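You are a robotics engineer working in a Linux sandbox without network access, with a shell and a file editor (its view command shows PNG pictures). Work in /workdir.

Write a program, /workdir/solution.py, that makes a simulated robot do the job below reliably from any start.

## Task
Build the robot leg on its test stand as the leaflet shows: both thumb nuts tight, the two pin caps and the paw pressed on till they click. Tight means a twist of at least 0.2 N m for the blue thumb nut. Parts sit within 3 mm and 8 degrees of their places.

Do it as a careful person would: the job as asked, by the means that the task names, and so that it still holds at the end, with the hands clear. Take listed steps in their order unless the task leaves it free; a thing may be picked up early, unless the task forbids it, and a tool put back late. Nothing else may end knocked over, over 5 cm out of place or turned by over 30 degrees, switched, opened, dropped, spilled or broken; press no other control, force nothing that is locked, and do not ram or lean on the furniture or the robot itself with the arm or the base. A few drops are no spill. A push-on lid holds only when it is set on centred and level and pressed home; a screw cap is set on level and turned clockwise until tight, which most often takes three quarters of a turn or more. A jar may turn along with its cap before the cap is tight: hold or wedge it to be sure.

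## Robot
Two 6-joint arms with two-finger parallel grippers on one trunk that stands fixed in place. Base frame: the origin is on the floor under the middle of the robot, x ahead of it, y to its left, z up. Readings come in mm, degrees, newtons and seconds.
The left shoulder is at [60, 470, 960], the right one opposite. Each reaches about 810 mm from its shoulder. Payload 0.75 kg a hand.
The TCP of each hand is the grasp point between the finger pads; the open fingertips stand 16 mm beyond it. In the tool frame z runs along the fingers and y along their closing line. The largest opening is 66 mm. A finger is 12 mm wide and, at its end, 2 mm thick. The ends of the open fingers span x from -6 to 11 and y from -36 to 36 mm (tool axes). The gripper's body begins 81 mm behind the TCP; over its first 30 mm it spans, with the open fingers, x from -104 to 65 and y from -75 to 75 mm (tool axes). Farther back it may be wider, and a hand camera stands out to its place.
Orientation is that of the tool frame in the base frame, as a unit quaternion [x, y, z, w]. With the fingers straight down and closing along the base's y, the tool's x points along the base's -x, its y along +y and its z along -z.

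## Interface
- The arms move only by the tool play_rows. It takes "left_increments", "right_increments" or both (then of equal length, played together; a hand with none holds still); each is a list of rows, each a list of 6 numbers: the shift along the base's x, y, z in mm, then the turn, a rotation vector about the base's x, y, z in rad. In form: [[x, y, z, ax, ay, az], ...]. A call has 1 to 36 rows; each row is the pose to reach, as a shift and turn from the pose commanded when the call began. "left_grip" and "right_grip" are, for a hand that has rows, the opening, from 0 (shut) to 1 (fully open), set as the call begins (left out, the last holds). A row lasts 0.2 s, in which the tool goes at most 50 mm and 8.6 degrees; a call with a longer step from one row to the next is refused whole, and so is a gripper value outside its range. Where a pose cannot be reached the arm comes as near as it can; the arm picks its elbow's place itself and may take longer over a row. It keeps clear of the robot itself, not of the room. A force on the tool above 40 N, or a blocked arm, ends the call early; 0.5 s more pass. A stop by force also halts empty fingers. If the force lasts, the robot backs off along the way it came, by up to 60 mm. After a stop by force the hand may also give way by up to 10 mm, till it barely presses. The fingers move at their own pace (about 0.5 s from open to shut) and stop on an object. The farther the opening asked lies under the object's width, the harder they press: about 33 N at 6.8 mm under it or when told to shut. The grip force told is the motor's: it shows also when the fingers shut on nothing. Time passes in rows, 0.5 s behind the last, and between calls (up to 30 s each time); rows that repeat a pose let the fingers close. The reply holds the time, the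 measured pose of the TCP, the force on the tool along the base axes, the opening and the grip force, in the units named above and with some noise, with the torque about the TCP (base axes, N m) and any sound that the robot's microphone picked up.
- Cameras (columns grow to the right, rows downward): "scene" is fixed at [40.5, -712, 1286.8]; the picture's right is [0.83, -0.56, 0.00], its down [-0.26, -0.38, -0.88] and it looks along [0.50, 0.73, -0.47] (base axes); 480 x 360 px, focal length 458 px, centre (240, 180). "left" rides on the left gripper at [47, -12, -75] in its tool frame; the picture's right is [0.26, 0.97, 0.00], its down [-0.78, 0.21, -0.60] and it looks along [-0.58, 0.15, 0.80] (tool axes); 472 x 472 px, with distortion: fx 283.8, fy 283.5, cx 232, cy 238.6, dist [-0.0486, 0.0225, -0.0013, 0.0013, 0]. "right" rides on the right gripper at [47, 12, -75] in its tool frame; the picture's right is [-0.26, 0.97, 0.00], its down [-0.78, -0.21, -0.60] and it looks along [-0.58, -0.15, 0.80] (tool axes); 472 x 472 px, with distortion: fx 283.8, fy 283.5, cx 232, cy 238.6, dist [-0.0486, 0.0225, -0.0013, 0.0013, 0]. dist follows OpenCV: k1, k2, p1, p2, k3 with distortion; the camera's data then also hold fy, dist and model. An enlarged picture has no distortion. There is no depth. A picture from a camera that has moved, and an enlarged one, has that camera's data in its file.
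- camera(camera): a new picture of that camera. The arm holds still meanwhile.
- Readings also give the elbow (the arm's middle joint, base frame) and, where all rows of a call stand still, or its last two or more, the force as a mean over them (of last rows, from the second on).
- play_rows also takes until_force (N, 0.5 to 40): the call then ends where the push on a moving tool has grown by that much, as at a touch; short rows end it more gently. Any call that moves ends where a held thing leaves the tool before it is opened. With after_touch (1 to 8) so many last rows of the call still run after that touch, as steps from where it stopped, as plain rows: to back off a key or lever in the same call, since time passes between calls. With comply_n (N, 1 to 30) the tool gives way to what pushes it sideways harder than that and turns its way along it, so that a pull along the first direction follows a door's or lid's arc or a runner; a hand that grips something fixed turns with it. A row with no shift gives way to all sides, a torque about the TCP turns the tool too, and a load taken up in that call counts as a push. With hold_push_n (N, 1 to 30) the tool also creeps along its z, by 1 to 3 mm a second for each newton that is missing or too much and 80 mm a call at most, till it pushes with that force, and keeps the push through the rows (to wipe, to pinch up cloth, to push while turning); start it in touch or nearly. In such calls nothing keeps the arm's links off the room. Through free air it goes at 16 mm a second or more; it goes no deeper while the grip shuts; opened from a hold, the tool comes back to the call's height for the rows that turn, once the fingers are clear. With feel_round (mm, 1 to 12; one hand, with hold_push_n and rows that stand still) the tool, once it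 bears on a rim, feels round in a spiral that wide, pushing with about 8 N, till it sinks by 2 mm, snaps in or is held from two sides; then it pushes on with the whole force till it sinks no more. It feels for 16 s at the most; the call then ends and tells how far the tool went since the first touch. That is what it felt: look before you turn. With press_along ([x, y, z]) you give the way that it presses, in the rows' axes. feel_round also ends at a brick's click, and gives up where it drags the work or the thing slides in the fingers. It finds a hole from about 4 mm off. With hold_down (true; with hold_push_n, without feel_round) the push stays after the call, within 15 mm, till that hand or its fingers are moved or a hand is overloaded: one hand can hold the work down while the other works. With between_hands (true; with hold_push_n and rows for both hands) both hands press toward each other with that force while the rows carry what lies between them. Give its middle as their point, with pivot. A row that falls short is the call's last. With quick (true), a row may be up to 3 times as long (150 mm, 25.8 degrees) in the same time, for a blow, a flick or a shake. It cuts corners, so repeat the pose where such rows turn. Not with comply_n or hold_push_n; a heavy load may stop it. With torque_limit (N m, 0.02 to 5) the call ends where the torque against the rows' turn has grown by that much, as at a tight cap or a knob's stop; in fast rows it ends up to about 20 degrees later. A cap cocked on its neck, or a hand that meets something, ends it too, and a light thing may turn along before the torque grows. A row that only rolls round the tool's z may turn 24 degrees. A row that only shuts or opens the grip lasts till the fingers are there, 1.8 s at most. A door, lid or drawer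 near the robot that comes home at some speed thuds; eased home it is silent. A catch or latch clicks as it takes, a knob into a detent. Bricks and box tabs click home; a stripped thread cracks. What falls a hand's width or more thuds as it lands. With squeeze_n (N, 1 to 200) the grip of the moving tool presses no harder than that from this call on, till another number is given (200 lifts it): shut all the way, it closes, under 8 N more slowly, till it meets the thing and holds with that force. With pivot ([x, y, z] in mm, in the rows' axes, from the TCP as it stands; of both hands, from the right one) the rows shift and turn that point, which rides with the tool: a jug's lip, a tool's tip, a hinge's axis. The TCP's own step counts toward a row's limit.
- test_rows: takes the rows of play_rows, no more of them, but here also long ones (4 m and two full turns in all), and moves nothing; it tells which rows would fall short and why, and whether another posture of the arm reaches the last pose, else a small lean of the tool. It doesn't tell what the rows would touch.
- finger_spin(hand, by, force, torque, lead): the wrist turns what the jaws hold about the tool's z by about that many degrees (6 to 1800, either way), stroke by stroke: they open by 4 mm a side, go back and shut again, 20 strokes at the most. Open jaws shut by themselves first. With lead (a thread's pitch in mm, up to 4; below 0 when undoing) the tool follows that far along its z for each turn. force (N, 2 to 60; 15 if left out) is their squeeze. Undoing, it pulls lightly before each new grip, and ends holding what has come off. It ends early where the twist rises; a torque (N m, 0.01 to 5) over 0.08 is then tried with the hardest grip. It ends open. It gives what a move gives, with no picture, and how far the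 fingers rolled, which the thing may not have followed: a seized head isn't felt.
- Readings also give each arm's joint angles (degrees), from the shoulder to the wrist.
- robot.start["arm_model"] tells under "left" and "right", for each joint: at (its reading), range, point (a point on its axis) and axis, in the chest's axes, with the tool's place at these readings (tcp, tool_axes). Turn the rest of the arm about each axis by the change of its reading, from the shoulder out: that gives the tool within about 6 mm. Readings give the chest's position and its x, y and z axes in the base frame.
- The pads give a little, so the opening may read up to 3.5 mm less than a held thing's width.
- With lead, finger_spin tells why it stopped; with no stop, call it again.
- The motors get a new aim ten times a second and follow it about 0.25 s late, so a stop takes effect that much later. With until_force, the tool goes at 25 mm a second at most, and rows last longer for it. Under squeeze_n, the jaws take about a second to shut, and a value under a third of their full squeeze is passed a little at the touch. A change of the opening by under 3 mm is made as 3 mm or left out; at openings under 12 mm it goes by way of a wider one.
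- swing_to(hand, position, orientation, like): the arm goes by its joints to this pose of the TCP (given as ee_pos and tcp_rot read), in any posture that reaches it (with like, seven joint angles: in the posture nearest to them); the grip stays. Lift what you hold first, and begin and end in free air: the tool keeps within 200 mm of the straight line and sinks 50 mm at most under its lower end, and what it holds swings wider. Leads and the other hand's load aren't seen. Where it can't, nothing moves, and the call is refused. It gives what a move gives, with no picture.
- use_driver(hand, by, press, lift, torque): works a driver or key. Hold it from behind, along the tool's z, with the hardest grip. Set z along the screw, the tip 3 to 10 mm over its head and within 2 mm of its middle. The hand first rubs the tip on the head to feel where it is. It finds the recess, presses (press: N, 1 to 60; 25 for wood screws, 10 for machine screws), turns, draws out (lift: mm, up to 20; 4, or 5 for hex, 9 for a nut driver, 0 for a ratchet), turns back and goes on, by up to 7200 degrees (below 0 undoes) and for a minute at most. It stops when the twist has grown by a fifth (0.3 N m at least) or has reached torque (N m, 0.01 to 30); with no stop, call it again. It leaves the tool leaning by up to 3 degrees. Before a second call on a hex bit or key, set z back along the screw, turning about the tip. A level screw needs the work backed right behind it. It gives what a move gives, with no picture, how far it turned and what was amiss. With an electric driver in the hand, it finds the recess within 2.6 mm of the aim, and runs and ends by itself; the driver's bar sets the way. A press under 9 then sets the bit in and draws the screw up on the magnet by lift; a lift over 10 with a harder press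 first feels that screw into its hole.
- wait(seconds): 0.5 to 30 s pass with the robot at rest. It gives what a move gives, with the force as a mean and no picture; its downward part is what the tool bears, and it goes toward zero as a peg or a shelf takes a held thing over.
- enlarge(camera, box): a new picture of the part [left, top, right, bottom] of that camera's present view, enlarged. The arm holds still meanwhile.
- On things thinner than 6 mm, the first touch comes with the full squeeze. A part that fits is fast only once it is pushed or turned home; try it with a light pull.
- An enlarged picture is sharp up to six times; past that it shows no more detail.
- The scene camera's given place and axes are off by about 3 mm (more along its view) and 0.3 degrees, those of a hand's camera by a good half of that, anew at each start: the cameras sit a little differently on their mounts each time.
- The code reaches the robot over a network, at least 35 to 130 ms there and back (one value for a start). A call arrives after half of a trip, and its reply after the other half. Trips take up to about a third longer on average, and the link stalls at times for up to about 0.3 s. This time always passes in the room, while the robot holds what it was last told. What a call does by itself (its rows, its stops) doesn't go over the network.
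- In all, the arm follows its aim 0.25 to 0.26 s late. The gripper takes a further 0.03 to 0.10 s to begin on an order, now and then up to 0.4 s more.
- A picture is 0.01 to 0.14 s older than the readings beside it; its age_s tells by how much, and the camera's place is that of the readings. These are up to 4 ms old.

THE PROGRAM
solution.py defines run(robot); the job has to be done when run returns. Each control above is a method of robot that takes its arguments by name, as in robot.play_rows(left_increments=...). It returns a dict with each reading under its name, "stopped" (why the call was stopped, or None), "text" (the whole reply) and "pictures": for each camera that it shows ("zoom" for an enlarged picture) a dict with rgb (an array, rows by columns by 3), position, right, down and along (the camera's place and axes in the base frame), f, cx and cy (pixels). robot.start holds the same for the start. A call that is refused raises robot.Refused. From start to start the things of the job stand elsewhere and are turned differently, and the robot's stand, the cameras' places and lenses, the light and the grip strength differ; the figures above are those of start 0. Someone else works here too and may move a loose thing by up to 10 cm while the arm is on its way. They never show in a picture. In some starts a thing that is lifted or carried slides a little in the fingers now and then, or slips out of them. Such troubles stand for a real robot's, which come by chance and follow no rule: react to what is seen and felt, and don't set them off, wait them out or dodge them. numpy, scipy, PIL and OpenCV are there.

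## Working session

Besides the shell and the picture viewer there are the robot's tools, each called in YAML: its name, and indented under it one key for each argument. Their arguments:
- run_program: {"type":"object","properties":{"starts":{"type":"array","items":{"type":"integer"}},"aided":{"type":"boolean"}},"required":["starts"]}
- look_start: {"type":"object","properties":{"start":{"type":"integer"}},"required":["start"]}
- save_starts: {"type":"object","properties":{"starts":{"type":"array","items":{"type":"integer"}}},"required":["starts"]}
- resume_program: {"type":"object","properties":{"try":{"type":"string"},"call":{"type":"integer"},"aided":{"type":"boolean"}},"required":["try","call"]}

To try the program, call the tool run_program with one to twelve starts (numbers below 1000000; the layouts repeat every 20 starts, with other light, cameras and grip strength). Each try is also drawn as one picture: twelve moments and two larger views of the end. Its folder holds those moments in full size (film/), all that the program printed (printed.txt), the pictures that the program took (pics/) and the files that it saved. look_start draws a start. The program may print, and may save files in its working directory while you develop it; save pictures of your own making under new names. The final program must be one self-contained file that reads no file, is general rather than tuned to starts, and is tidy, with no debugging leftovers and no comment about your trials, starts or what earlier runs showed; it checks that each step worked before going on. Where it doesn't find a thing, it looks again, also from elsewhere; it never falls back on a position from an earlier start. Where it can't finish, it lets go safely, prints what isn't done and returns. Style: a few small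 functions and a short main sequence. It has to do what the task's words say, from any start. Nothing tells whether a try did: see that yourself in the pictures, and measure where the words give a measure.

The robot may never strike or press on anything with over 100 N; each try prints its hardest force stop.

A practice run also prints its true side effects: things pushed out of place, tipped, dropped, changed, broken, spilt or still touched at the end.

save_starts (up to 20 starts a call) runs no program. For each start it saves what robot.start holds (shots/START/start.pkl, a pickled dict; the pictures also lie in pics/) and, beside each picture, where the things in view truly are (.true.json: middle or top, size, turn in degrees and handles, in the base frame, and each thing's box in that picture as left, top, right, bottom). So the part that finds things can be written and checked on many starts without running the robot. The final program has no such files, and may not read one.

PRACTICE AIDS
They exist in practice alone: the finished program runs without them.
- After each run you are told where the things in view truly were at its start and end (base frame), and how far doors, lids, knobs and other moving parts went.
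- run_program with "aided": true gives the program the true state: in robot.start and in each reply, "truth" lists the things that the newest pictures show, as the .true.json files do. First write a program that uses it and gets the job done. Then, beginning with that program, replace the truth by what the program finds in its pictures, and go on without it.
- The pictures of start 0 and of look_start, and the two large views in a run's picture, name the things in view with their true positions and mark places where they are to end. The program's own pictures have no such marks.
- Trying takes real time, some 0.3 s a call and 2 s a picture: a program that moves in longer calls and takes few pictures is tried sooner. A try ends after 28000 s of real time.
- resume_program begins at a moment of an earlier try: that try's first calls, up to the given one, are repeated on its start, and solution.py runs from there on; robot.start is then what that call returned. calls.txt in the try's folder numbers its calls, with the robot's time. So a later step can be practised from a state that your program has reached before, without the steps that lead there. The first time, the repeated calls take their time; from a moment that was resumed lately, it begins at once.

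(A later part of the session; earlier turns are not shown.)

```bash
cd /workdir && cat src/g_plan.py src/h_cell.py src/i_build.py
```

```text
# ---------------------------------------------------------------- choosing grips


def turns(axis, step, about=(0, 0, 0)):
    return np.array([pose(about, rot(axis * a * DEG)) @ pose(-np.array(about)) for a in range(0, 360, step)])


class Kind:
    """A kind of part: the ways to grip it, and the poses in which it looks and fits the same (twins).

    A pinch is its middle, the closing line's yaw, the part's width there, and the length and height of the faces.
    """

    def __init__(self, shape, pinches, twins=np.eye(4)[None]):
        self.shape, self.twins, self.round = shape, twins, len(twins) > 8
        grips = []
        for (middle, yaw, width, length, height), turn in itertools.product(pinches, turns(Y, 10)):
            R = rot(Z * (yaw - 90) * DEG) @ turn[:3, :3]
            face = np.array([(x, 0, z) for x in np.arange(-length / 2, length / 2 + .1, 2)
                             for z in np.arange(.5 - height / 2, height / 2)]) @ turn[:3, :3]
            for x, z in itertools.product((-2, 3, 8), (17, 15, 13.5, 12, 10, 8, 5, 1)):
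                u, _, w = (face + (x, 0, z)).T
                depth = np.min([16.5 - w, w + 6, u + 2.2 - .3 * (w - 17), 7.9 - .2 * (w - 17) - u], 0)
                held = np.clip(depth / 2 + .5, 0, 1).sum() / min(length / 2 + 1, 4)
                if held > 3:
                    cost = .03 * max(9 - held, 0) ** 2 + .01 * abs(x - 3) + .01 * abs(z - 9) + .1 * pinches.index((middle, yaw, width, length, height))
                    grips.append((pose(middle - R @ (x, 0, z), R), width, cost))
        grips = [grip for grip in grips if self.clears_hand(*grip[:2])]
        self.grips, self.widths, self.costs = map(np.array, zip(*grips))
        if not self.round:
            self.grips = np.vstack([self.grips, self.grips @ flat(6, 0, 0, 180)])
            self.widths, self.costs = np.tile(self.widths, 2), np.tile(self.costs, 2)

    def clears_hand(self, grip, width):
        points = apply(inv(grip), self.shape.probes[::3])
        return self.round or PALM.distance(points).min() > 4 and not any(
            FINGER.inside(apply(inv(T), points)).any() for T in fingers(width + 2))


ROUND = turns(Z, 15)
KINDS = dict(
    frame=Kind(FRAME, [((x, 0, 4), 90, w, 16, 8) for x, w in ((60, 35), (85, 34.2), (125, 31.2))]),
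    servo=Kind(SERVO, [((0, 0, 25), 90, 19.8, 30, 17)]),
    crank=Kind(CRANK, [((0, 0, 4), 25, 19, 0, 8)]),
    bearing=Kind(BEARING, [((0, 0, 3.5), 90, 22, 0, 7)], np.vstack([ROUND, ROUND @ turns(X, 180, BEARING.middle)[1]])),
    shin=Kind(SHIN, [((0, 0, 7.5), yaw, 32, 0, 15) for yaw in (45, 25, 65)] + [((46, -38.6, 8), 50, 16.6, 10, 14)]),
    rod=Kind(ROD, [((x, 0, 3), 90, 14, 16, 6) for x in (57.5, 37.5, 77.5)], turns(Z, 180, ROD.middle)),
    cap=Kind(CAP, [((0, 0, 5), 90, 16, 0, 9)], ROUND),
    spacer=Kind(SPACER, [((0, 0, z), 90, 15.1, 0, 12) for z in (14, 6)], np.vstack([ROUND, ROUND @ turns(X, 180, SPACER.middle)[1]])),
    cover=Kind(COVER, [((x, 0, 3), 90, 25, 16, 6) for x in (60, 83, 120)]),
    nut=Kind(NUT, [((0, 0, 10), 90, 25.8, 0, 9)], ROUND),
    paw=Kind(PAW, [((0, 0, 7), 90, 32, 0, 13)], ROUND))

SLACK = 7           # by how much the fingers open beyond a part's width
SKIN = np.array([(x + (z - 17) * dx, y + (17 - z) * dy, z) for z in (17, 14.5, 12, 8, 4, -1, -7, -14, -22, -32, -45)
                 for x, dx in ((-2.5, .32), (3, .06), (8.2, -.2)) for y, dy in ((0, .05), (1.8, .43))])


class Ground:
    """How high things stand on the table, cell by cell, also grown sideways by some margins."""
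    CORNER, SIZE = np.array([100, -620]), (850, 1350)

    def __init__(self, things):
        heights = np.full(self.SIZE, TABLE, "f4")
        for thing in things:
            for solid, planes in zip(thing.shape.solids, thing.shape.planes):
                outline = (apply(thing.T, solid)[:, :2] - self.CORNER).round().astype("i4")
                low, high = outline.min(0).clip(0, self.SIZE), (outline.max(0) + 1).clip(0, self.SIZE)
                if (high > low).all():
                    covered = cv2.fillConvexPoly(np.zeros(high - low, "u1"), cv2.convexHull((outline - low)[:, ::-1].astype("i4")), 1)
                    cells = np.argwhere(covered) + low
                    roofs = planes @ inv(thing.T)
                    roofs = roofs[roofs[:, 2] > .2]
                    top = (-((cells + self.CORNER) @ roofs[:, :2].T + roofs[:, 3]) / roofs[:, 2]).min(1, initial=apply(thing.T, solid)[:, 2].max())
                    np.maximum.at(heights, tuple(cells.T), top)
        self.grown = {r: cv2.dilate(heights, cv2.getStructuringElement(cv2.MORPH_ELLIPSE if r < 9 else cv2.MORPH_RECT, (2 * r + 1,) * 2))
                      for r in (1, 3, 6, 10, 25)}

    def depths(self, T, points, margins):
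        """How far each pose would have to rise for these points of it to clear everything, for each margin."""
        points = T[..., :3, :3].astype("f4") @ points.swapaxes(-1, -2).astype("f4") + T[..., :3, 3:].astype("f4")
        i, j = [(points[..., k, :] - (self.CORNER[k] - .5).astype("f4")).astype("i4").clip(0, self.SIZE[k] - 1) for k in (0, 1)]
        cells = i * self.SIZE[1] + j
        return [(self.grown[r].take(cells) - points[..., 2, :]).max(-1) for r in margins]

    def crowding(self, T, widths, slack, drop=0):
        """What it costs that the hand comes near things at these poses, and by how much it has to stay higher."""
        open_finger = SKIN + Y * (widths[:, None, None] + slack) / 2
        tips = SKIN[:18] + Y * widths[:, None, None] / 2
        points = np.concatenate([open_finger, tips], 1)
        tight, near, wide = self.depths(T, np.concatenate([points, points * [1, -1, 1]], 1), (1, 3, 6))
        palm, = self.depths(T, PALM.probes, [10])
        rise = np.maximum(np.maximum(tight + 1, palm + 3), 0)
        cost = .25 * rise + .2 * (near + 1 - rise).clip(0, 4) + .05 * (wide + 1 - rise).clip(0, 4) + .04 * (palm + 15 - rise).clip(0)
        return np.where(rise > drop, np.inf, cost), rise


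def strain(arm, T):
    """What it costs the arm to work at these poses and above them; infinite where it can't."""
    cost = 0
    for rise in 0, 55:
        q = arm.joints(pose(Z * rise) @ T)
        spare = np.minimum(q - LOWEST_JOINTS, HIGHEST_JOINTS - q)
        cost = cost + np.where(spare.min(-1) > 0, ((1 - spare / [10, 10, 30, 25, 15, 12]).clip(0) ** 2).sum(-1), np.inf)
    wrist = T[..., :3, 3] - 200 * T[..., :3, 2]
    from_trunk = np.hypot(wrist[..., 0] - 170, (abs(wrist[..., 1]) - 200).clip(0))
    cost = cost + np.where((from_trunk > 75) & (wrist[..., 0] > 100), (1 - (from_trunk - 75) / 30).clip(0) ** 2, np.inf)
    sight = -(T[..., 2, :3] @ unit(Z * 13 - arm.seat[:3, 3]))
    return cost + 1.5 * (1 + T[..., 2, 2]) + 3 * (.85 - sight).clip(0) ** 2 + .15 * (q[..., 3] / 90) ** 2


def options(arms, ground, kind, T, grips, widths, drop=0):
    """For each arm and grip, the least cost of holding the part so at T, with the tool's pose and its rise."""
    tools = T @ kind.twins[:, None] @ grips
    costs, rises = np.full((len(arms), *tools.shape[:2]), np.inf), np.zeros(tools.shape[:2])
    chosen = (tools[..., 2, 2] < -.4) & (abs(tools[..., 2, 1]) < np.maximum(abs(tools[..., 2, 1]).min() + .15, .2))
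    if chosen.any():
        costs[:, chosen] = [strain(arm, tools[chosen]) for arm in arms]
        chosen = np.isfinite(costs).any(0)
    if chosen.any():
        crowding, rises[chosen] = ground.crowding(tools[chosen], np.broadcast_to(widths, chosen.shape)[chosen], SLACK, drop)
        costs[:, chosen] += crowding
    best = costs.argmin(1), np.arange(len(grips))
    return costs.min(1), tools[best], rises[best]


# ---------------------------------------------------------------- the work place

# point looked at, distance, roll and lean of the hand
SURVEY = dict(
    left=[((440, 410), 330, 0, (0, 0)), ((430, 380), 300, 110, (0, -15)), ((470, 400), 300, -100, (20, 10)),
          ((400, 130), 360, -20, (-5, 0)), ((470, 80), 330, 130, (20, 10)), ((440, 60), 340, -110, (15, -20)),
          ((540, 60), 360, 30, (15, 15)), ((330, 40), 330, 70, (5, -15))],
    right=[((340, -240), 330, -40, (0, 0)), ((450, -280), 300, 100, (5, -15)), ((600, -230), 330, -20, (5, 0)),
           ((440, -170), 300, -130, (20, 15)), ((340, -60), 330, 40, (0, -10)), ((460, 40), 360, 130, (25, 10)),
           ((580, -70), 340, -70, (15, 0)), ((410, -170), 310, -10, (-8, 0))])
DOWN = np.diag([-1., 1, -1])


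class Trouble(Exception):
    """A step did not work."""


def raised(T, height):
    return pose(Z * height) @ T


def padded(points, margin):
    return points + unit(points - points.mean(0)) * margin


def viewing(arm, point, distance, roll, lean):
    """The tool's pose from which its camera has the point in the free upper half of its picture."""
    reach = point - arm.shoulder[:3, 3]
    R = rot(Z * np.arctan2(reach[1], reach[0])) @ rot(np.r_[lean[1], -lean[0], 0] * DEG) @ rot(Z * roll * DEG) @ DOWN
    return pose(point - R @ (unit(np.array([-.27, 0, 1])) * distance + arm.mount[:3, 3]), R)


class Cell:
    """Both arms and all that is known about the things on the table."""

    def __init__(self, robot):
        self.arms = [Arm(robot, "left"), Arm(robot, "right")]
        self.things, self.parked = [], set()

    def ground(self, without=None):
        return Ground([thing for thing in self.things if thing is not without and thing.T is not None])

    def screens(self, without=None):
        return [(thing.shape, thing.T, -.1) for thing in self.things if thing is not without and thing.T is not None]

    def park(self, arm):
        if arm not in self.parked:
            self.travel(arm, pose((280, 440 * arm.sign, 1120), DOWN), park=True)
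            self.parked.add(arm)

    def travel(self, arm, T, load=None, grip=None, park=False):
        """Takes the hand, and a part in it, to T over everything on the table."""
        if not park:
            self.park(self.arms[arm is self.arms[0]])
            self.parked.discard(arm)
        ground, finger = self.ground(load), SKIN + Y * 33
        hand = np.vstack([finger, finger * [1, -1, 1], SKIN, PALM.probes])
        if load:
            hand = np.vstack([hand, apply(inv(load.grip), load.shape.probes)])

        def rise(tool):
            return max(ground.depths(tool, hand, [25])[0] + 15, TABLE + 60 - apply(tool, hand)[:, 2].min(), 0)

        def joints(tool):
            return arm.joints(tool).clip(LOWEST_JOINTS, HIGHEST_JOINTS)

        start, end = joints(raised(arm.tool(), rise(arm.tool()))), joints(raised(T, rise(T)))
        path = np.linspace(start, end, int((abs(end - start) * [1, 1, 1, .5, .5, .5]).max() / 3) + 2)
        for q in [*path, *path]:
            q[1] += rise(arm.tool(q)) / forward(q)[1][2, 1]
        arm.play([q + arm.sag(q) + arm.trim for q in [*path, path[-1]]], grip)
        if not park:
            arm.move(T, pace=20)

    def survey(self):
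        """Looks over the table with both hands, finds the stand and the boards, and from them the arms' errors."""
        views = []
        for arm in self.arms:
            for point, *posture in SURVEY[arm.side]:
                self.travel(arm, viewing(arm, np.array([*point, TABLE + 10.]), *posture), grip=66)
                views.append(arm.look())
            arm.green = board_green(views[-len(SURVEY[arm.side]):])
        overview = Overview(views)
        self.stand = Thing("stand", STAND, overview.find(STAND, 480, 110, 200, range(0, 360, 6))[0][1])
        self.boards = [Thing("board", BOARD, overview.find(BOARD, 480, y, 140, range(-120, -59, 5))[0][1]) for y in (390, -190)]
        landmarks = [self.stand, *self.boards]
        for search in 45, 15, 0:
            agreed = calibrate(self.arms, views, landmarks, sight(views, landmarks, search))
        for arm in self.arms:
            arm.blind = 1.5
        for view in views:
            view.place()
        foot = Overview(views).find(LEAFLET_FOOT, 720, 110, 130, range(-15, 16, 5))[0][1]
        self.things = [*landmarks, Thing("leaflet", LEAFLET, foot)]
        log('agreed', len(agreed), (agreed < 4).sum(), foot[:2, 3])  # DEV
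        return views

    def resting_places(self, part, ground):
        """Poses in which the part could be put down for a new grip, where both arms reach it."""
        near_edge = min(apply(board.T, board.shape.corners)[:, 0].min() for board in self.boards)
        cells = np.mgrid[near_edge:620:5, -200:240:5].reshape(2, -1).T.astype(int)
        heights = ground.grown[1]
        steps = cv2.morphologyEx(heights, cv2.MORPH_GRADIENT, np.ones((3, 3))) > .5
        room = cv2.distanceTransform((~steps).astype("u1"), cv2.DIST_L2, 3)[tuple((cells - ground.CORNER).T)]
        level = heights[tuple((cells - ground.CORNER).T)]
        far = np.max([norm(cells - arm.shoulder[:2, 3], axis=1) for arm in self.arms], 0)
        on_stand = STAND.inside(apply(inv(self.stand.T), np.c_[cells, level - 1]))
        best = np.argmax(np.minimum(room - part.shape.radius, 40) - (far - 560).clip(0) / 4 - 40 * on_stand - 1e3 * (level > TABLE + 12))
        ups = [Z] if part.T[2, 2] > -.3 or part.name in ("bearing", "spacer") else [Z, Y]
        for up in ups:
            for yaw in [0] if part.kind.round and up is Z else range(0, 360, 30):
                T = flat(*cells[best], level[best], yaw) @ pose(R=swing(up, Z)) @ pose(-part.shape.middle)
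                yield raised(T, level[best] - apply(T, part.shape.corners)[:, 2].min())

    def route(self, part, goal, drop):
        """The arm and grip with which to take the part, and the pose to take it to: the goal or a resting place."""
        kind, ground = part.kind, self.ground(part)

        def costs(T, drop=0):
            return options(self.arms, ground, kind, T, kind.grips, kind.widths, drop)

        (take, tools, _), leave = costs(part.T), costs(goal, drop)[0] + kind.costs
        routes = [(take + leave, goal)]
        if routes[0][0].min() > leave.min() + 1.5:
            rests = list(self.resting_places(part, ground))
            holds = [costs(T)[0] for T in rests]
            onward = [(hold + leave).min() + 1.2 for hold in holds]
            onward = [min(own, *[(hold + other + kind.costs).min() + then + 1.2 for other, then in zip(holds, onward)])
                      for hold, own in zip(holds, onward)]
            routes += [(take + hold + kind.costs + then, T) for hold, then, T in zip(holds, onward, rests)]
        cost, T = min(routes, key=lambda route: route[0].min())
        log('route', part.name, np.round([r[0].min() for r in routes], 1), leave.min(1))  # DEV
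        if not np.isfinite(cost.min()):
            raise Trouble(f"no way to grip the {part.name}")
        a, g = np.unravel_index(cost.argmin(), cost.shape)
        return self.arms[a], tools[a, g], kind.widths[g], T

    def measure(self, arm, part, shift, turn, reach, around=None, held=None):
        """Looks at a thing that lies still, or at the piece of it around some points, and fits it anew."""
        view = arm.look(padded(apply(part.T, part.shape.corners) if around is None else around, reach))
        if held:
            view.screens.append((held.shape, view.tool @ inv(held.grip), 1))
        fit = locate(view, part.shape, part.T, spread(shift, turn), reach, self.screens(part))
        log(shown(part.shape, fit.T, [view], self.screens(part), part.T), 'measure', part.name, round(fit.score, 2), fit.count, g6(fit.T, part.T))  # DEV
        return fit

    def measure_in_hand(self, arm, part, reach=6):
        """Sees how the part sits in the fingers, where it can slide and tip but not turn sideways."""
        view = arm.look(padded(apply(arm.tool() @ inv(part.grip), part.shape.corners), reach))
        fit = locate(view, part.shape, view.tool @ inv(part.grip), spread((2, 1, 2), (.7, 1.5, 1.5)), reach, frame=view.tool @ pose(Z * 12))
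        log(shown(part.shape, fit.T, [view], (), view.tool @ inv(part.grip)), 'in hand', part.name, round(fit.score, 2), fit.count, g6(inv(view.tool) @ fit.T, inv(part.grip)), arm.opening)  # DEV
        part.grip = inv(fit.T) @ view.tool
        return fit.score

    def pick(self, arm, part, tool, width):
        self.travel(arm, raised(tool, 45), grip=66)
        fit = self.measure(arm, part, (3, 3, 2), (.7, .7, 3), 12)
        tool, part.T = fit.T @ inv(part.T) @ tool, fit.T
        arm.move(raised(tool, 22), grip=width + SLACK + 2)
        arm.move(raised(tool, 8), pace=5)
        arm.move(raised(tool, 1), pace=4)
        arm.settle(tool, within=1, tries=2)
        log('  at grip', g6(arm.tool(), tool), 'tilt', round(np.arccos(-tool[2, 2]) / DEG), (inv(tool) @ part.T @ [*part.shape.middle, 1])[:3])  # DEV
        arm.grip(0)
        part.grip, part.width = inv(part.T) @ arm.tool(), width
        log('  shut', arm.opening, width, arm.reply[arm.side + '_grip_force'], gap(arm.tool(), tool)[:3])  # DEV
        arm.move(raised(arm.tool(), 40))
        part.T = None
        self.measure_in_hand(arm, part)

    def hold_at(self, arm, part, goal, drop):
        """The tool's pose that sets the held part at the goal, and by how much it has to stay above that."""
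        cost, tools, rises = options([arm], self.ground(part), part.kind, goal, part.grip[None], np.array([part.width]), drop + 3)
        if not np.isfinite(cost[0, 0]):
            raise Trouble(f"the {part.name} sits badly in the fingers")
        return tools[0, 0], rises[0, 0]

    def let_go(self, arm, part):
        part.T = arm.tool() @ inv(part.grip)
        arm.grip(part.width + SLACK)
        arm.move(raised(arm.tool(), 45))

    def put_down(self, arm, part, T):
        tool, _ = self.hold_at(arm, part, T, 0)
        self.travel(arm, raised(tool, 20), part)
        arm.move(raised(tool, 5), pace=5)
        arm.move(raised(tool, -1.5), pace=3, learn=False)
        log('  down', gap(arm.tool(), tool) / [1, 1, 1, DEG, DEG, DEG])  # DEV
        self.let_go(arm, part)
        part.T = tool @ inv(part.grip)


# ---------------------------------------------------------------- putting the parts in their places


class Step:
    """A part's place on the stand, the height over it at which it meets what guides it, and those guides."""

    def __init__(self, name, x, y, z, entry, *guides):
        self.name, self.place, self.entry = name, flat(x, y, z), entry
        self.guides = [(guide, np.array([*point, z + entry])) for guide, *point in guides]


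CRANK_PIN, SHIN_PIN = (SHAFT + LEVER[0], LEVER[1]), (KNEE + LEVER[0], LEVER[1])
FOOT_PIN, PRONGS = apply(FORK, [(100, 0, 0), (73, 0, 0)])[:, :2]
LEAFLET_STEPS = [
    Step("frame", 0, 0, 38, 46, ("stand", 0, 0), ("stand", MID, 0)),
    Step("servo", 42, 0, 19, 27, ("frame", 22, 0), ("frame", 62, 0)),
    Step("crank", SHAFT, 0, 55, 8, ("servo", SHAFT, 0)),
    Step("bearing", KNEE, 0, 46, 25.5, ("frame", KNEE, 0)),
    Step("shin", KNEE, 0, 48, 7, ("bearing", KNEE, 0), ("stand", *PRONGS)),
    Step("bearing", KNEE, 0, 57, 14.5, ("shin", KNEE, 0)),
    Step("rod", *CRANK_PIN, 63, 13, ("crank", *CRANK_PIN), ("shin", *SHIN_PIN)),
    *[Step("cap", *point, 69, 7, ("rod", *point)) for point in (CRANK_PIN, SHIN_PIN)],
    *[Step("spacer", x, 0, 46, 38, ("stand", x, 0)) for x in (0, MID)],
    Step("cover", 0, 0, 66, 18, ("stand", 0, 0), ("stand", MID, 0)),
    *[Step("nut", x, 0, 72, 12, ("cover", x, 0)) for x in (0, MID)],
    Step("paw", *FOOT_PIN, 63, 10, ("shin", *FOOT_PIN))]


def vantage(cell, arm, part, hover, targets):
    """A pose beside the hover pose from which the camera sees most of the guides, past the held part."""
    def worth(tool):
        if not np.isfinite(strain(arm, raised(tool, -25))) or ground.depths(tool, hand, [6])[0] > -6:
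            return 0
        view, seen = View.foreseen(arm, tool), []
        for thing, point in targets:
            points = apply(thing.T, thing.shape.probes)
            points = np.vstack([points[norm(points - point, axis=1) < 30][::2], ring(6, point[2], *point[:2], 12)])
            shown = view.shows(points, [(part.shape, tool @ inv(part.grip), 2)], 30)
            seen.append(shown.mean() + shown[-12:].mean())
        return np.sqrt(seen).mean() - norm(tool[:2, 3] - hover[:2, 3]) / 500

    ground, finger = cell.ground(part), SKIN + Y * arm.opening / 2
    hand = np.vstack([finger, finger * [1, -1, 1], PALM.probes, apply(inv(part.grip), part.shape.probes)])
    shifts = [Z * 0, *ring(20, 0, n=8), *ring(35, 5, n=12), *ring(50, 10, n=12)]
    return max((pose(shift) @ hover for shift in shifts), key=worth)


def aim(cell, arm, part, step, tool):
    """Looks at the guides and the held part, and gives the tool's pose that truly sets the one on the other."""
    goal = tool @ inv(part.grip)
    targets = [(cell.built[guide], apply(cell.stand.T, point)) for guide, point in step.guides]
    cell.travel(arm, vantage(cell, arm, part, raised(tool, max(step.entry + 20, 42)), targets), part)
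    cell.measure_in_hand(arm, part)
    found = []
    for thing, point in targets:
        around = ring(42 if thing is cell.stand else 25, point[2] - 12, *point[:2], 8)
        fit = cell.measure(arm, thing, (1, 1, .5), (.1, .1, .5), 2, around, part)
        found.append(apply(fit.T @ inv(thing.place), inv(cell.stand.T)[:3] @ [*point, 1]))
    meant, found = np.array([point for _, point in targets]), np.array(found)
    log('  guides', (found - meant).ravel())  # DEV
    turn = swing(*[unit((points[-1] - points[0]) * [1, 1, 0]) for points in (meant, found)])
    return pose(found.mean(0), turn) @ pose(-meant.mean(0)) @ goal, apply(inv(tool), meant)


def slide_in(arm, tool, entry, points):
    """Lowers the held part onto its guides, rubbing it lightly round on them till it drops in."""
    def show(t): log('  ', t, (apply(arm.tool(), points) - apply(tool, points)).ravel(), gap(arm.tool(), tool)[3:] / DEG, arm.reply.get(arm.side + '_force'), arm.reply['stopped'])  # DEV
    arm.move(raised(tool, entry + 20), pace=12)
    arm.move(raised(tool, entry + 6), pace=5)
    arm.settle(raised(tool, entry + 4), points, .7, 3)
    show('settled')  # DEV
    arm.move(raised(tool, entry - 4), pace=2, learn=False)
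    for radius in .5, 1, 1.4, 1.8, 2.3, 0:
        show(f'r{radius}')  # DEV
        height = (apply(arm.tool(), points) - apply(tool, points))[:, 2].mean()
        if height < entry - 2.5 or not radius:
            return height < entry - 2.5
        arm.bear(raised(tool, height), 1.2, radius)


def lower(arm, tool, points, floor):
    """Lowers a part along its guides in short steps, and shakes it where it sticks."""
    offset = (apply(arm.tool(), points) - apply(tool, points)).mean(0)
    tool, height, stuck = pose(offset * [1, 1, 0]) @ tool, offset[2], 0
    while height > floor + .8 and stuck < 3:
        arm.move(raised(tool, max(height - 8, floor - 1.5)), pace=3, learn=False)
        before, height = height, (apply(arm.tool(), points) - apply(tool, points))[:, 2].mean()
        log('   lower', (apply(arm.tool(), points) - apply(tool, points)).ravel(), gap(arm.tool(), tool)[3:] / DEG, arm.reply.get(arm.side + '_force'))  # DEV
        if height > max(before - 2.5, floor + .8):
            stuck += 1
            arm.bear(raised(tool, height), 1 + stuck, .6 * stuck)
            height = (apply(arm.tool(), points) - apply(tool, points))[:, 2].mean()
            log('   shake', (apply(arm.tool(), points) - apply(tool, points)).ravel())  # DEV
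```

```bash
cd /workdir && cat exp/log.py exp/e16.py exp/e17.py exp/e18.py; cat off.py clo.py mk sh; ls runs | tr '\n' ' '
```

```text
import pickle, time
np.set_printoptions(precision=1, suppress=True, linewidth=200)
OUT = open('out.txt', 'w')
def log(*a): print(*a, file=OUT, flush=True)
class Log:
    def __init__(s,robot):
        s.base=0; s.r=robot; s.start=robot.start; s.Refused=robot.Refused; s.log=[('start',{},s.strip(robot.start))]
    def strip(s,r):
        d=dict(r)
        if d.get('pictures'): d['pictures']={k:{a:b for a,b in v.items() if a!='rgb'} for k,v in d['pictures'].items()}
        return d
    def __getattr__(s,n):
        f=getattr(s.r,n)
        def g(**k):
            t=time.time(); r=f(**k); d=s.strip(r); d['real']=time.time()-t; s.log.append((n,k,d)); return r
        return g
    def save(s): pickle.dump(s.log,open('log.pkl','wb'))
def down(yaw,tilt=0): return rot([0,0,yaw*DEG])@rot([0,-tilt*DEG,0])@np.diag([-1.,1,-1])
def truthpose(t):
    n=t['name'].split()[-1];sh=STAND if n=='stand' else KINDS[n].shape;R=rot(Z*t['yaw']*DEG);return pose(np.array(t['centre'])-R@sh.middle,R)
NF=[0];KEEP=True
def nameof(shape): return [k for k,x in globals().items() if x is shape][0]
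def pack(v,screens=()): return {**{k:getattr(v,k) for k in('T','f','centre','size','q','opening','tool')},'jpg':cv2.imencode('.png',v.rgb)[1],'side':v.arm.side,'green':v.arm.green,'screens':[(nameof(a),b,c) for a,b,c in [*v.screens,*screens]]}
def shown(shape,T,views,screens=(),guess=None):
    v=views[-1];im=v.rgb.copy();e=Edges(v,shape,T,.5,screens,most=300)
    if len(e.index):
        for u,w in zip(e.pixels,e.match(T,.15)[1]): cv2.circle(im,tuple(np.round(u*16).astype(int)),14,(0,255,0) if w>.25 else (255,0,0),-1,cv2.LINE_AA,4)
    NF[0]+=1;cv2.imwrite(f'fit{NF[0]:03d}.jpg',im[...,::-1])
    if KEEP: pickle.dump((nameof(shape),T,[pack(v,screens) for v in views],guess),open(f'fit{NF[0]:03d}.pkl','wb'))
    return f'#{NF[0]}'
def g6(A,B): return gap(A,B)/[1,1,1,DEG,DEG,DEG]
def dump(cell,robot,k,extra=None):
    st=dict(k=k,call=len(robot.log)-1+robot.base,extra=extra,arms=[{a:b for a,b in x.__dict__.items() if a!='robot'} for x in cell.arms],parked=[cell.arms.index(a) for a in cell.parked],
      things=[{**{a:b for a,b in t.__dict__.items() if a not in('shape','kind')},'shape':[n for n,x in globals().items() if x is t.shape][0]} for t in cell.things],built={n:cell.things.index(t) for n,t in cell.built.items()})
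    pickle.dump(st,open(f'state{k}.pkl','wb'));log('STATE',k,'call',st['call'])
def restore(robot,f):
    st=pickle.load(open(f,'rb'));cell=Cell.__new__(Cell);cell.arms=[];cell.things=[];robot.base=st['call']
    for d in st['arms']: a=Arm.__new__(Arm);a.__dict__.update(d);a.robot=robot;cell.arms.append(a)
    for d in st['things']:
        t=Thing(d['name'],None);t.__dict__.update(d);t.shape=globals()[d['shape']];t.kind=KINDS.get(t.name);cell.things.append(t)
    cell.stand=cell.things[0];cell.boards=cell.things[1:3];cell.parked={cell.arms[i] for i in st['parked']};cell.built={n:cell.things[i] for n,i in st['built'].items()}
    return cell,st
def truths(robot):
    out=[]
    for n,k,r in robot.log[::-1]:
        for t in r.get('truth') or []:
            if not any(t['name']==u['name'] and (t['name'].split()[-1] not in('bearing','cap','nut','spacer') or norm(np.subtract(t['centre'],u['centre']))<8) for u in out): out.append(t)
    return out
def heard(arm): return {k:v for k,v in arm.reply.items() if 'sound' in k or 'heard' in k}, ('snap' in str(arm.reply.get('heard')))
def insert(cell,arm,part,step):
    tool,rise=cell.hold_at(arm,part,cell.stand.T@step.place,6)
    goal,pts=aim(cell,arm,part,step,tool)
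    for k in range(3):
        tool=goal@part.grip
        if step.name in('cap','paw','nut'):
            ok=slide_in(arm,tool,step.entry,pts) 
            if step.name=='nut': part.goal=goal;part.pts=pts;cell.arm=arm;part.armi=cell.arms.index(arm);log('nut tilt',np.arccos(-tool[2,2])/DEG,arm.q);return
            for F in (3,6,9,12,15,18):
                arm.bear(raised(tool,arm.tool()[2,3]-tool[2,3]),F,rows=2);log('  press',F,gap(arm.tool(),tool)/[1,1,1,DEG,DEG,DEG],arm.reply.get(arm.side+'_mean force'),arm.reply.get(arm.side+'_force'),heard(arm),arm.reply['stopped'])
                if heard(arm)[1]: log(arm.reply['text'][-200:]);break
            arm.bear(arm.tool(),0,rows=2);break
        if slide_in(arm,tool,step.entry,pts): 
            lower(arm,tool,pts,max(rise,2));cell.measure_in_hand(arm,part,4);log(f'  down {rise:.1f}',gap(arm.tool()@inv(part.grip),goal)/[1,1,1,DEG,DEG,DEG]);break
        arm.move(raised(tool,step.entry+12),pace=5);cell.measure_in_hand(arm,part,4)
    else: raise Trouble('no entry')
    cell.let_go(arm,part);part.T=goal;arm.grip(66)
    fit=cell.measure(arm,part,(.7,.7,3),(2,2,2),4)
    part.place=inv(cell.stand.T)@goal
    part.place=step.place@min(part.kind.twins,key=lambda S:norm(step.place@S-part.place))
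    part.T=cell.stand.T@part.place
def run(robot):
    robot=Log(robot)
    try:
        cell,st=restore(robot,'/workdir/runs/022_start21/state7.pkl')
        for k,step in enumerate(LEAFLET_STEPS[:13]):
            if k<st['k']: continue
            dump(cell,robot,k)
            part=[p for p in cell.things if p.name==step.name and not hasattr(p,'place')][0];goal=cell.stand.T@step.place
            for _ in range(3):
                arm,tool,width,T=cell.route(part,goal,6);log(' ',arm.side);cell.pick(arm,part,tool,width)
                if T is goal: break
                cell.put_down(arm,part,T)
            insert(cell,arm,part,step);cell.built[step.name]=part
        dump(cell,robot,99)
    except Trouble as e: print(step.name,e)
    finally: robot.save()
def strokes(cell,part,T,arms):
    kind,ground=part.kind,cell.ground(part);best=(0,)
    grips=[k for k,g in enumerate(kind.grips) if g[2,2]<-.6 and kind.costs[k]<.3]
    tools=T@turns(-Z,10)[:,None]@kind.grips[grips]
    crowd=ground.crowding(tools.reshape(-1,4,4),np.full(tools[...,0,0].size,26.),SLACK)[0].reshape(tools.shape[:2])
    for arm in arms:
        cost=strain(arm,tools)+crowd+kind.costs[grips];q=arm.joints(tools)
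        for g in range(len(grips)):
            for i in range(36):
                n=0
                while n<35 and cost[(i+n)%36,g]<3 and (n==0 or abs(q[(i+n)%36,g]-q[(i+n-1)%36,g]).max()<40): n+=1
                w=min(n,20)-cost[(i+np.arange(n))%36,g].mean() if n else 0
                if w>best[0]: best=(w,arm,tools[i,g],10*(n-1))
    return best[1:]
def run(robot):
    robot=Log(robot)
    try:
        cell,st=restore(robot,'/workdir/runs/023_start21/state99.pkl');part=cell.built['nut'];arm=cell.arms[part.armi]
        T=arm.tool()@inv(part.grip);log('nut',g6(T,part.goal));arm.grip(33);arm.move(raised(arm.tool(),45));part.T=raised(part.goal,5.5);arm.grip(66)
        cell.measure(arm,part,(.5,.5,3),(3,3,3),3)
        arm,tool,ang=strokes(cell,part,part.T,[arm]);log(arm.side,ang,np.arccos(-tool[2,2])/DEG,inv(tool)@part.T[:,3])
        P=part.T[:3,3];cell.travel(arm,raised(tool,30),grip=33);arm.move(tool,pace=5);drop=0
        def at(a): return raised(pose(P,rot(-Z*a*DEG))@pose(-P)@tool,-drop)
        def off(): return apply(arm.tool()@inv(tool),P)-P
        for k in range(14):
            arm.grip(0);o0=off();t0=arm.reply[arm.side+'_torque']
            arm.follow([at(a) for a in np.linspace(0,ang,int(ang/6)+1)[1:]],learn=False,torque_limit=.35)
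            r=arm.reply;log(k,o0,off(),round(arm.opening,1),round(rotvec(arm.tool()@inv(tool))[2]/DEG),t0,r[arm.side+'_torque'],r[arm.side+'_force'],r.get('heard'),[(t['centre'],t['yaw']) for t in r.get('truth') or [] if 'nut' in t['name']][:1])
            if r['stopped']: log(r['text'][:600]);break
            arm.grip(33);arm.follow([at(a) for a in np.linspace(ang,0,int(ang/7)+1)[1:]])
            if k%2==0:
                v=arm.look(apply(part.T,part.shape.corners*1.3));log('   truth',[(t['centre'],t['yaw']) for t in robot.log[-1][2].get('truth') or [] if 'nut' in t['name']])
        arm.grip(33);arm.move(raised(arm.tool(),40));part.armi=cell.arms.index(arm);dump(cell,robot,100)
        log('rest-sent',g6(arm.resting(),arm.sent));T=raised(arm.resting(),20)
        arm.note(robot.swing_to(hand=arm.side,position=T[:3,3].tolist(),orientation=Rotation.from_matrix(T[:3,:3]).as_quat().tolist()));arm.sent=T
        log('swing',g6(arm.read,T),g6(arm.resting(),T),arm.reply['text'][:200])
        for dz in (20,-10,-10): T=raised(arm.tool(),dz);arm.move(T);log(g6(arm.tool(),T))
    finally: robot.save()
def strokes(cell,part,T,arms):
    kind,ground=part.kind,cell.ground(part);best=(0,)
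    grips=[k for k,g in enumerate(kind.grips) if g[2,2]<-.6 and kind.costs[k]<.3]
    tools=T@turns(-Z,10)[:,None]@kind.grips[grips]
    crowd=ground.crowding(tools.reshape(-1,4,4),np.full(tools[...,0,0].size,26.),SLACK)[0].reshape(tools.shape[:2])
    for arm in arms:
        cost=strain(arm,tools)+crowd+kind.costs[grips];q=arm.joints(tools)
        for g in range(len(grips)):
            for i in range(36):
                n=0
                while n<35 and cost[(i+n)%36,g]<3 and (n==0 or abs(q[(i+n)%36,g]-q[(i+n-1)%36,g]).max()<40): n+=1
                w=min(n,20)-cost[(i+np.arange(n))%36,g].mean() if n else 0
                if w>best[0]: best=(w,arm,tools[i,g],10*(n-1))
    return best[1:]
def run(robot):
    robot=Log(robot)
    try:
        cell,st=restore(robot,'/workdir/runs/026_start21/state101.pkl');part=cell.built['nut'];arm=cell.arms[part.armi];part.T=raised(part.goal,.3)
        arm,tool,ang=strokes(cell,part,part.T,[arm]);log(arm.side,ang,np.arccos(-tool[2,2])/DEG,inv(tool)@part.T[:,3])
        P=part.T[:3,3];cell.travel(arm,raised(tool,30),grip=33);arm.move(tool,pace=5);drop=0
        def at(a): return raised(pose(P,rot(-Z*a*DEG))@pose(-P)@tool,-drop)
        def off(): return apply(arm.tool()@inv(tool),P)-P
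        def tr(): return [t['yaw'] for t in arm.reply.get('truth') or [] if 'nut' in t['name']][:1]
        for lim,grip,rate in ((.03,33,6),(.08,33,6),(.25,0,6),(.35,0,6),(.35,0,2),(.45,0,6),(.55,0,6),(.7,0,6),(1.,0,6),(.35,0,6),(.35,0,-6),(.2,0,-6)):
            arm.grip(33);arm.move(at(20 if rate>0 else 100),pace=10,learn=False);arm.grip(grip)
            arm.follow([at(x) for x in np.arange(*((20,100) if rate>0 else (100,20)),rate)[1:]],learn=False,torque_limit=lim);r=arm.reply
            log(lim,grip,rate,round(-rotvec(arm.tool()@inv(tool))[2]/DEG,1),r[arm.side+'_torque'][2],tr(),r.get('heard'),arm.opening,off(),r[arm.side+'_grip_force'])
        arm.grip(33);arm.move(raised(arm.tool(),40))
    finally: robot.save()
import glob,json,pickle,time,sys
from PIL import Image
from ls import pics
from mont import mont
exec(''.join(open(f).read() for f in sorted(glob.glob('/workdir/src/*.py'))))
np.set_printoptions(precision=2,suppress=True,linewidth=200)
def load(f):
    c=json.load(open(f[:-4]+'.json'));c['rgb']=np.array(Image.open(f).convert('RGB'));return c
SH=dict(stand=STAND,frame=FRAME,rod=ROD,cover=COVER,shin=SHIN,servo=SERVO,crank=CRANK,bearing=BEARING,spacer=SPACER,cap=CAP,nut=NUT,paw=PAW)
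def truthpose(t):
    sh=SH[t['name'].split()[-1]];R=rot(Z*t['yaw']*DEG);return pose(np.array(t['centre'])-R@sh.middle,R)
def draw(view,items,s=2):
    im=cv2.resize(view.rgb,None,fx=s,fy=s,interpolation=cv2.INTER_CUBIC)
    for k,(sh,T) in enumerate(items):
        e=Edges(view,sh,T,.5,[(a,b,-.1) for j,(a,b) in enumerate(items) if j!=k],most=3000)
        if not len(e.index): continue
        m,w,_=e.match(T,.15)
        for u,ww in zip(e.pixels,w): cv2.circle(im,tuple(np.round((u*s+(s-1)/2)*16).astype(int)),12,(0,255,0) if ww>.25 else (255,0,0),-1,cv2.LINE_AA,4)
    return im
def replay(d):
    log=pickle.load(open(d+'/log.pkl','rb'))
    class Rb: start=log[0][2]
    arms={s:Arm(Rb,s) for s in('left','right')};views=[]
    for f,(n,k,r) in pics(d):
        a=arms[k['camera']];a.note(r['last']);v=View(load(f),a);v.file=f;v.box=k['box'];views.append(v)
    return log,arms,views
def survey(d,full=True):
    log,arms,views=replay(d);E,L=pickle.load(open(d+'/cal.pkl','rb'))
    big=[v for v in views if v.box[2]-v.box[0]>400]
    for a,e in zip(arms.values(),E): a.errors=e;a.green=board_green([v for v in big if v.arm is a])
    for v in views: v.place()
    return log,arms,big if full else views,L
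def ortho(views,T,x0,x1,y0,y1,res):
    ys,xs=np.mgrid[y1:y0:-res,x0:x1:res];P=apply(T,np.stack([xs,ys,0*xs],-1));L=[]
    for v in views:
        u=v.project(P)[0].astype('f4');im=cv2.remap(v.rgb,u,None,cv2.INTER_LINEAR).astype('f4');m=cv2.remap((colour_map(v)>=0).astype('u1'),u,None,cv2.INTER_NEAREST);im[m==0]=np.nan;L.append(im)
    import warnings;warnings.simplefilter('ignore')
    return np.nan_to_num(np.nanmedian(L,0)).astype('u1')
def unpack(d):
    v=View.__new__(View);v.__dict__.update(d);v.rgb=cv2.imdecode(d['jpg'],1);v.blurred={};v.colours=None
    class A: green=d['green']
    v.arm=A;v.screens=[(globals()[a],b,c) for a,b,c in d['screens']];return v
def fitpkl(f):
    n,T,vs,*g=pickle.load(open(f,'rb'));return globals()[n],T,[unpack(d) for d in vs],(g or [None])[0]
from bun import *
def closeups(d):
    st=pickle.load(open(d+'/state0.pkl','rb'));out=[]
    for name,k,f,png,side in pickle.load(open(d+'/close.pkl','rb')):
        v=View.__new__(View);v.__dict__.update(f);v.rgb=cv2.imdecode(png,1);v.blurred={};v.colours=None
        class A: green=[a for a in st['arms'] if a['side']==side][0]['green']
        v.arm=A;v.screens=[(FINGER,v.tool@T,1.5) for T in fingers(v.opening)];v.name=name;v.k=k;v.guess=st['things'][k]['T'];v.things=st['things'];out.append(v)
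    return out
V=closeups('runs/018_start27')+closeups('runs/018_start30')
def of(n): return [v for v in V if v.name==n]
def sheet(vs,f,cols=6,px=330):
    ims=[cv2.resize(x if isinstance(x,np.ndarray) else x.rgb,(px,px),interpolation=cv2.INTER_AREA) for x in vs]
    while len(ims)%cols: ims.append(ims[0]*0)
    cv2.imwrite(f,np.vstack([np.hstack(ims[i:i+cols]) for i in range(0,len(ims),cols)])[...,::-1])
#!/bin/sh
cat src/*.py exp/log.py exp/$1.py > solution.py; python -c "import ast;ast.parse(open('solution.py').read())"
#!/bin/sh
# sh run from to
sed -n "/^STATE $2 /,/^STATE $3 /p" runs/$1*/out.txt | sed 's/  */ /g; s/\[ /[/g; s/ \]/]/g; s/ None//g' | cut -c1-${4:-150}
002_start0 003_start0 004_start0 005_start0 006_start18 007_start11 007_start13 007_start2 008_start11 008_start3 008_start7 009_start7 010_start7 011_start7 012_start7 013_start20 013_start22 013_start23 013_start31 013_start32 013_start34 013_start37 013_start39 014_start21 014_start27 015_start21 016_start21 016_start27 016_start30 017_start21 017_start27 018_start27 018_start30 019_start21 019_start30 019_start35 019_start38 020_start21 021_start21 022_start21 023_start21 024_start21 025_start21 026_start21 027_start21 028_start21 
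```

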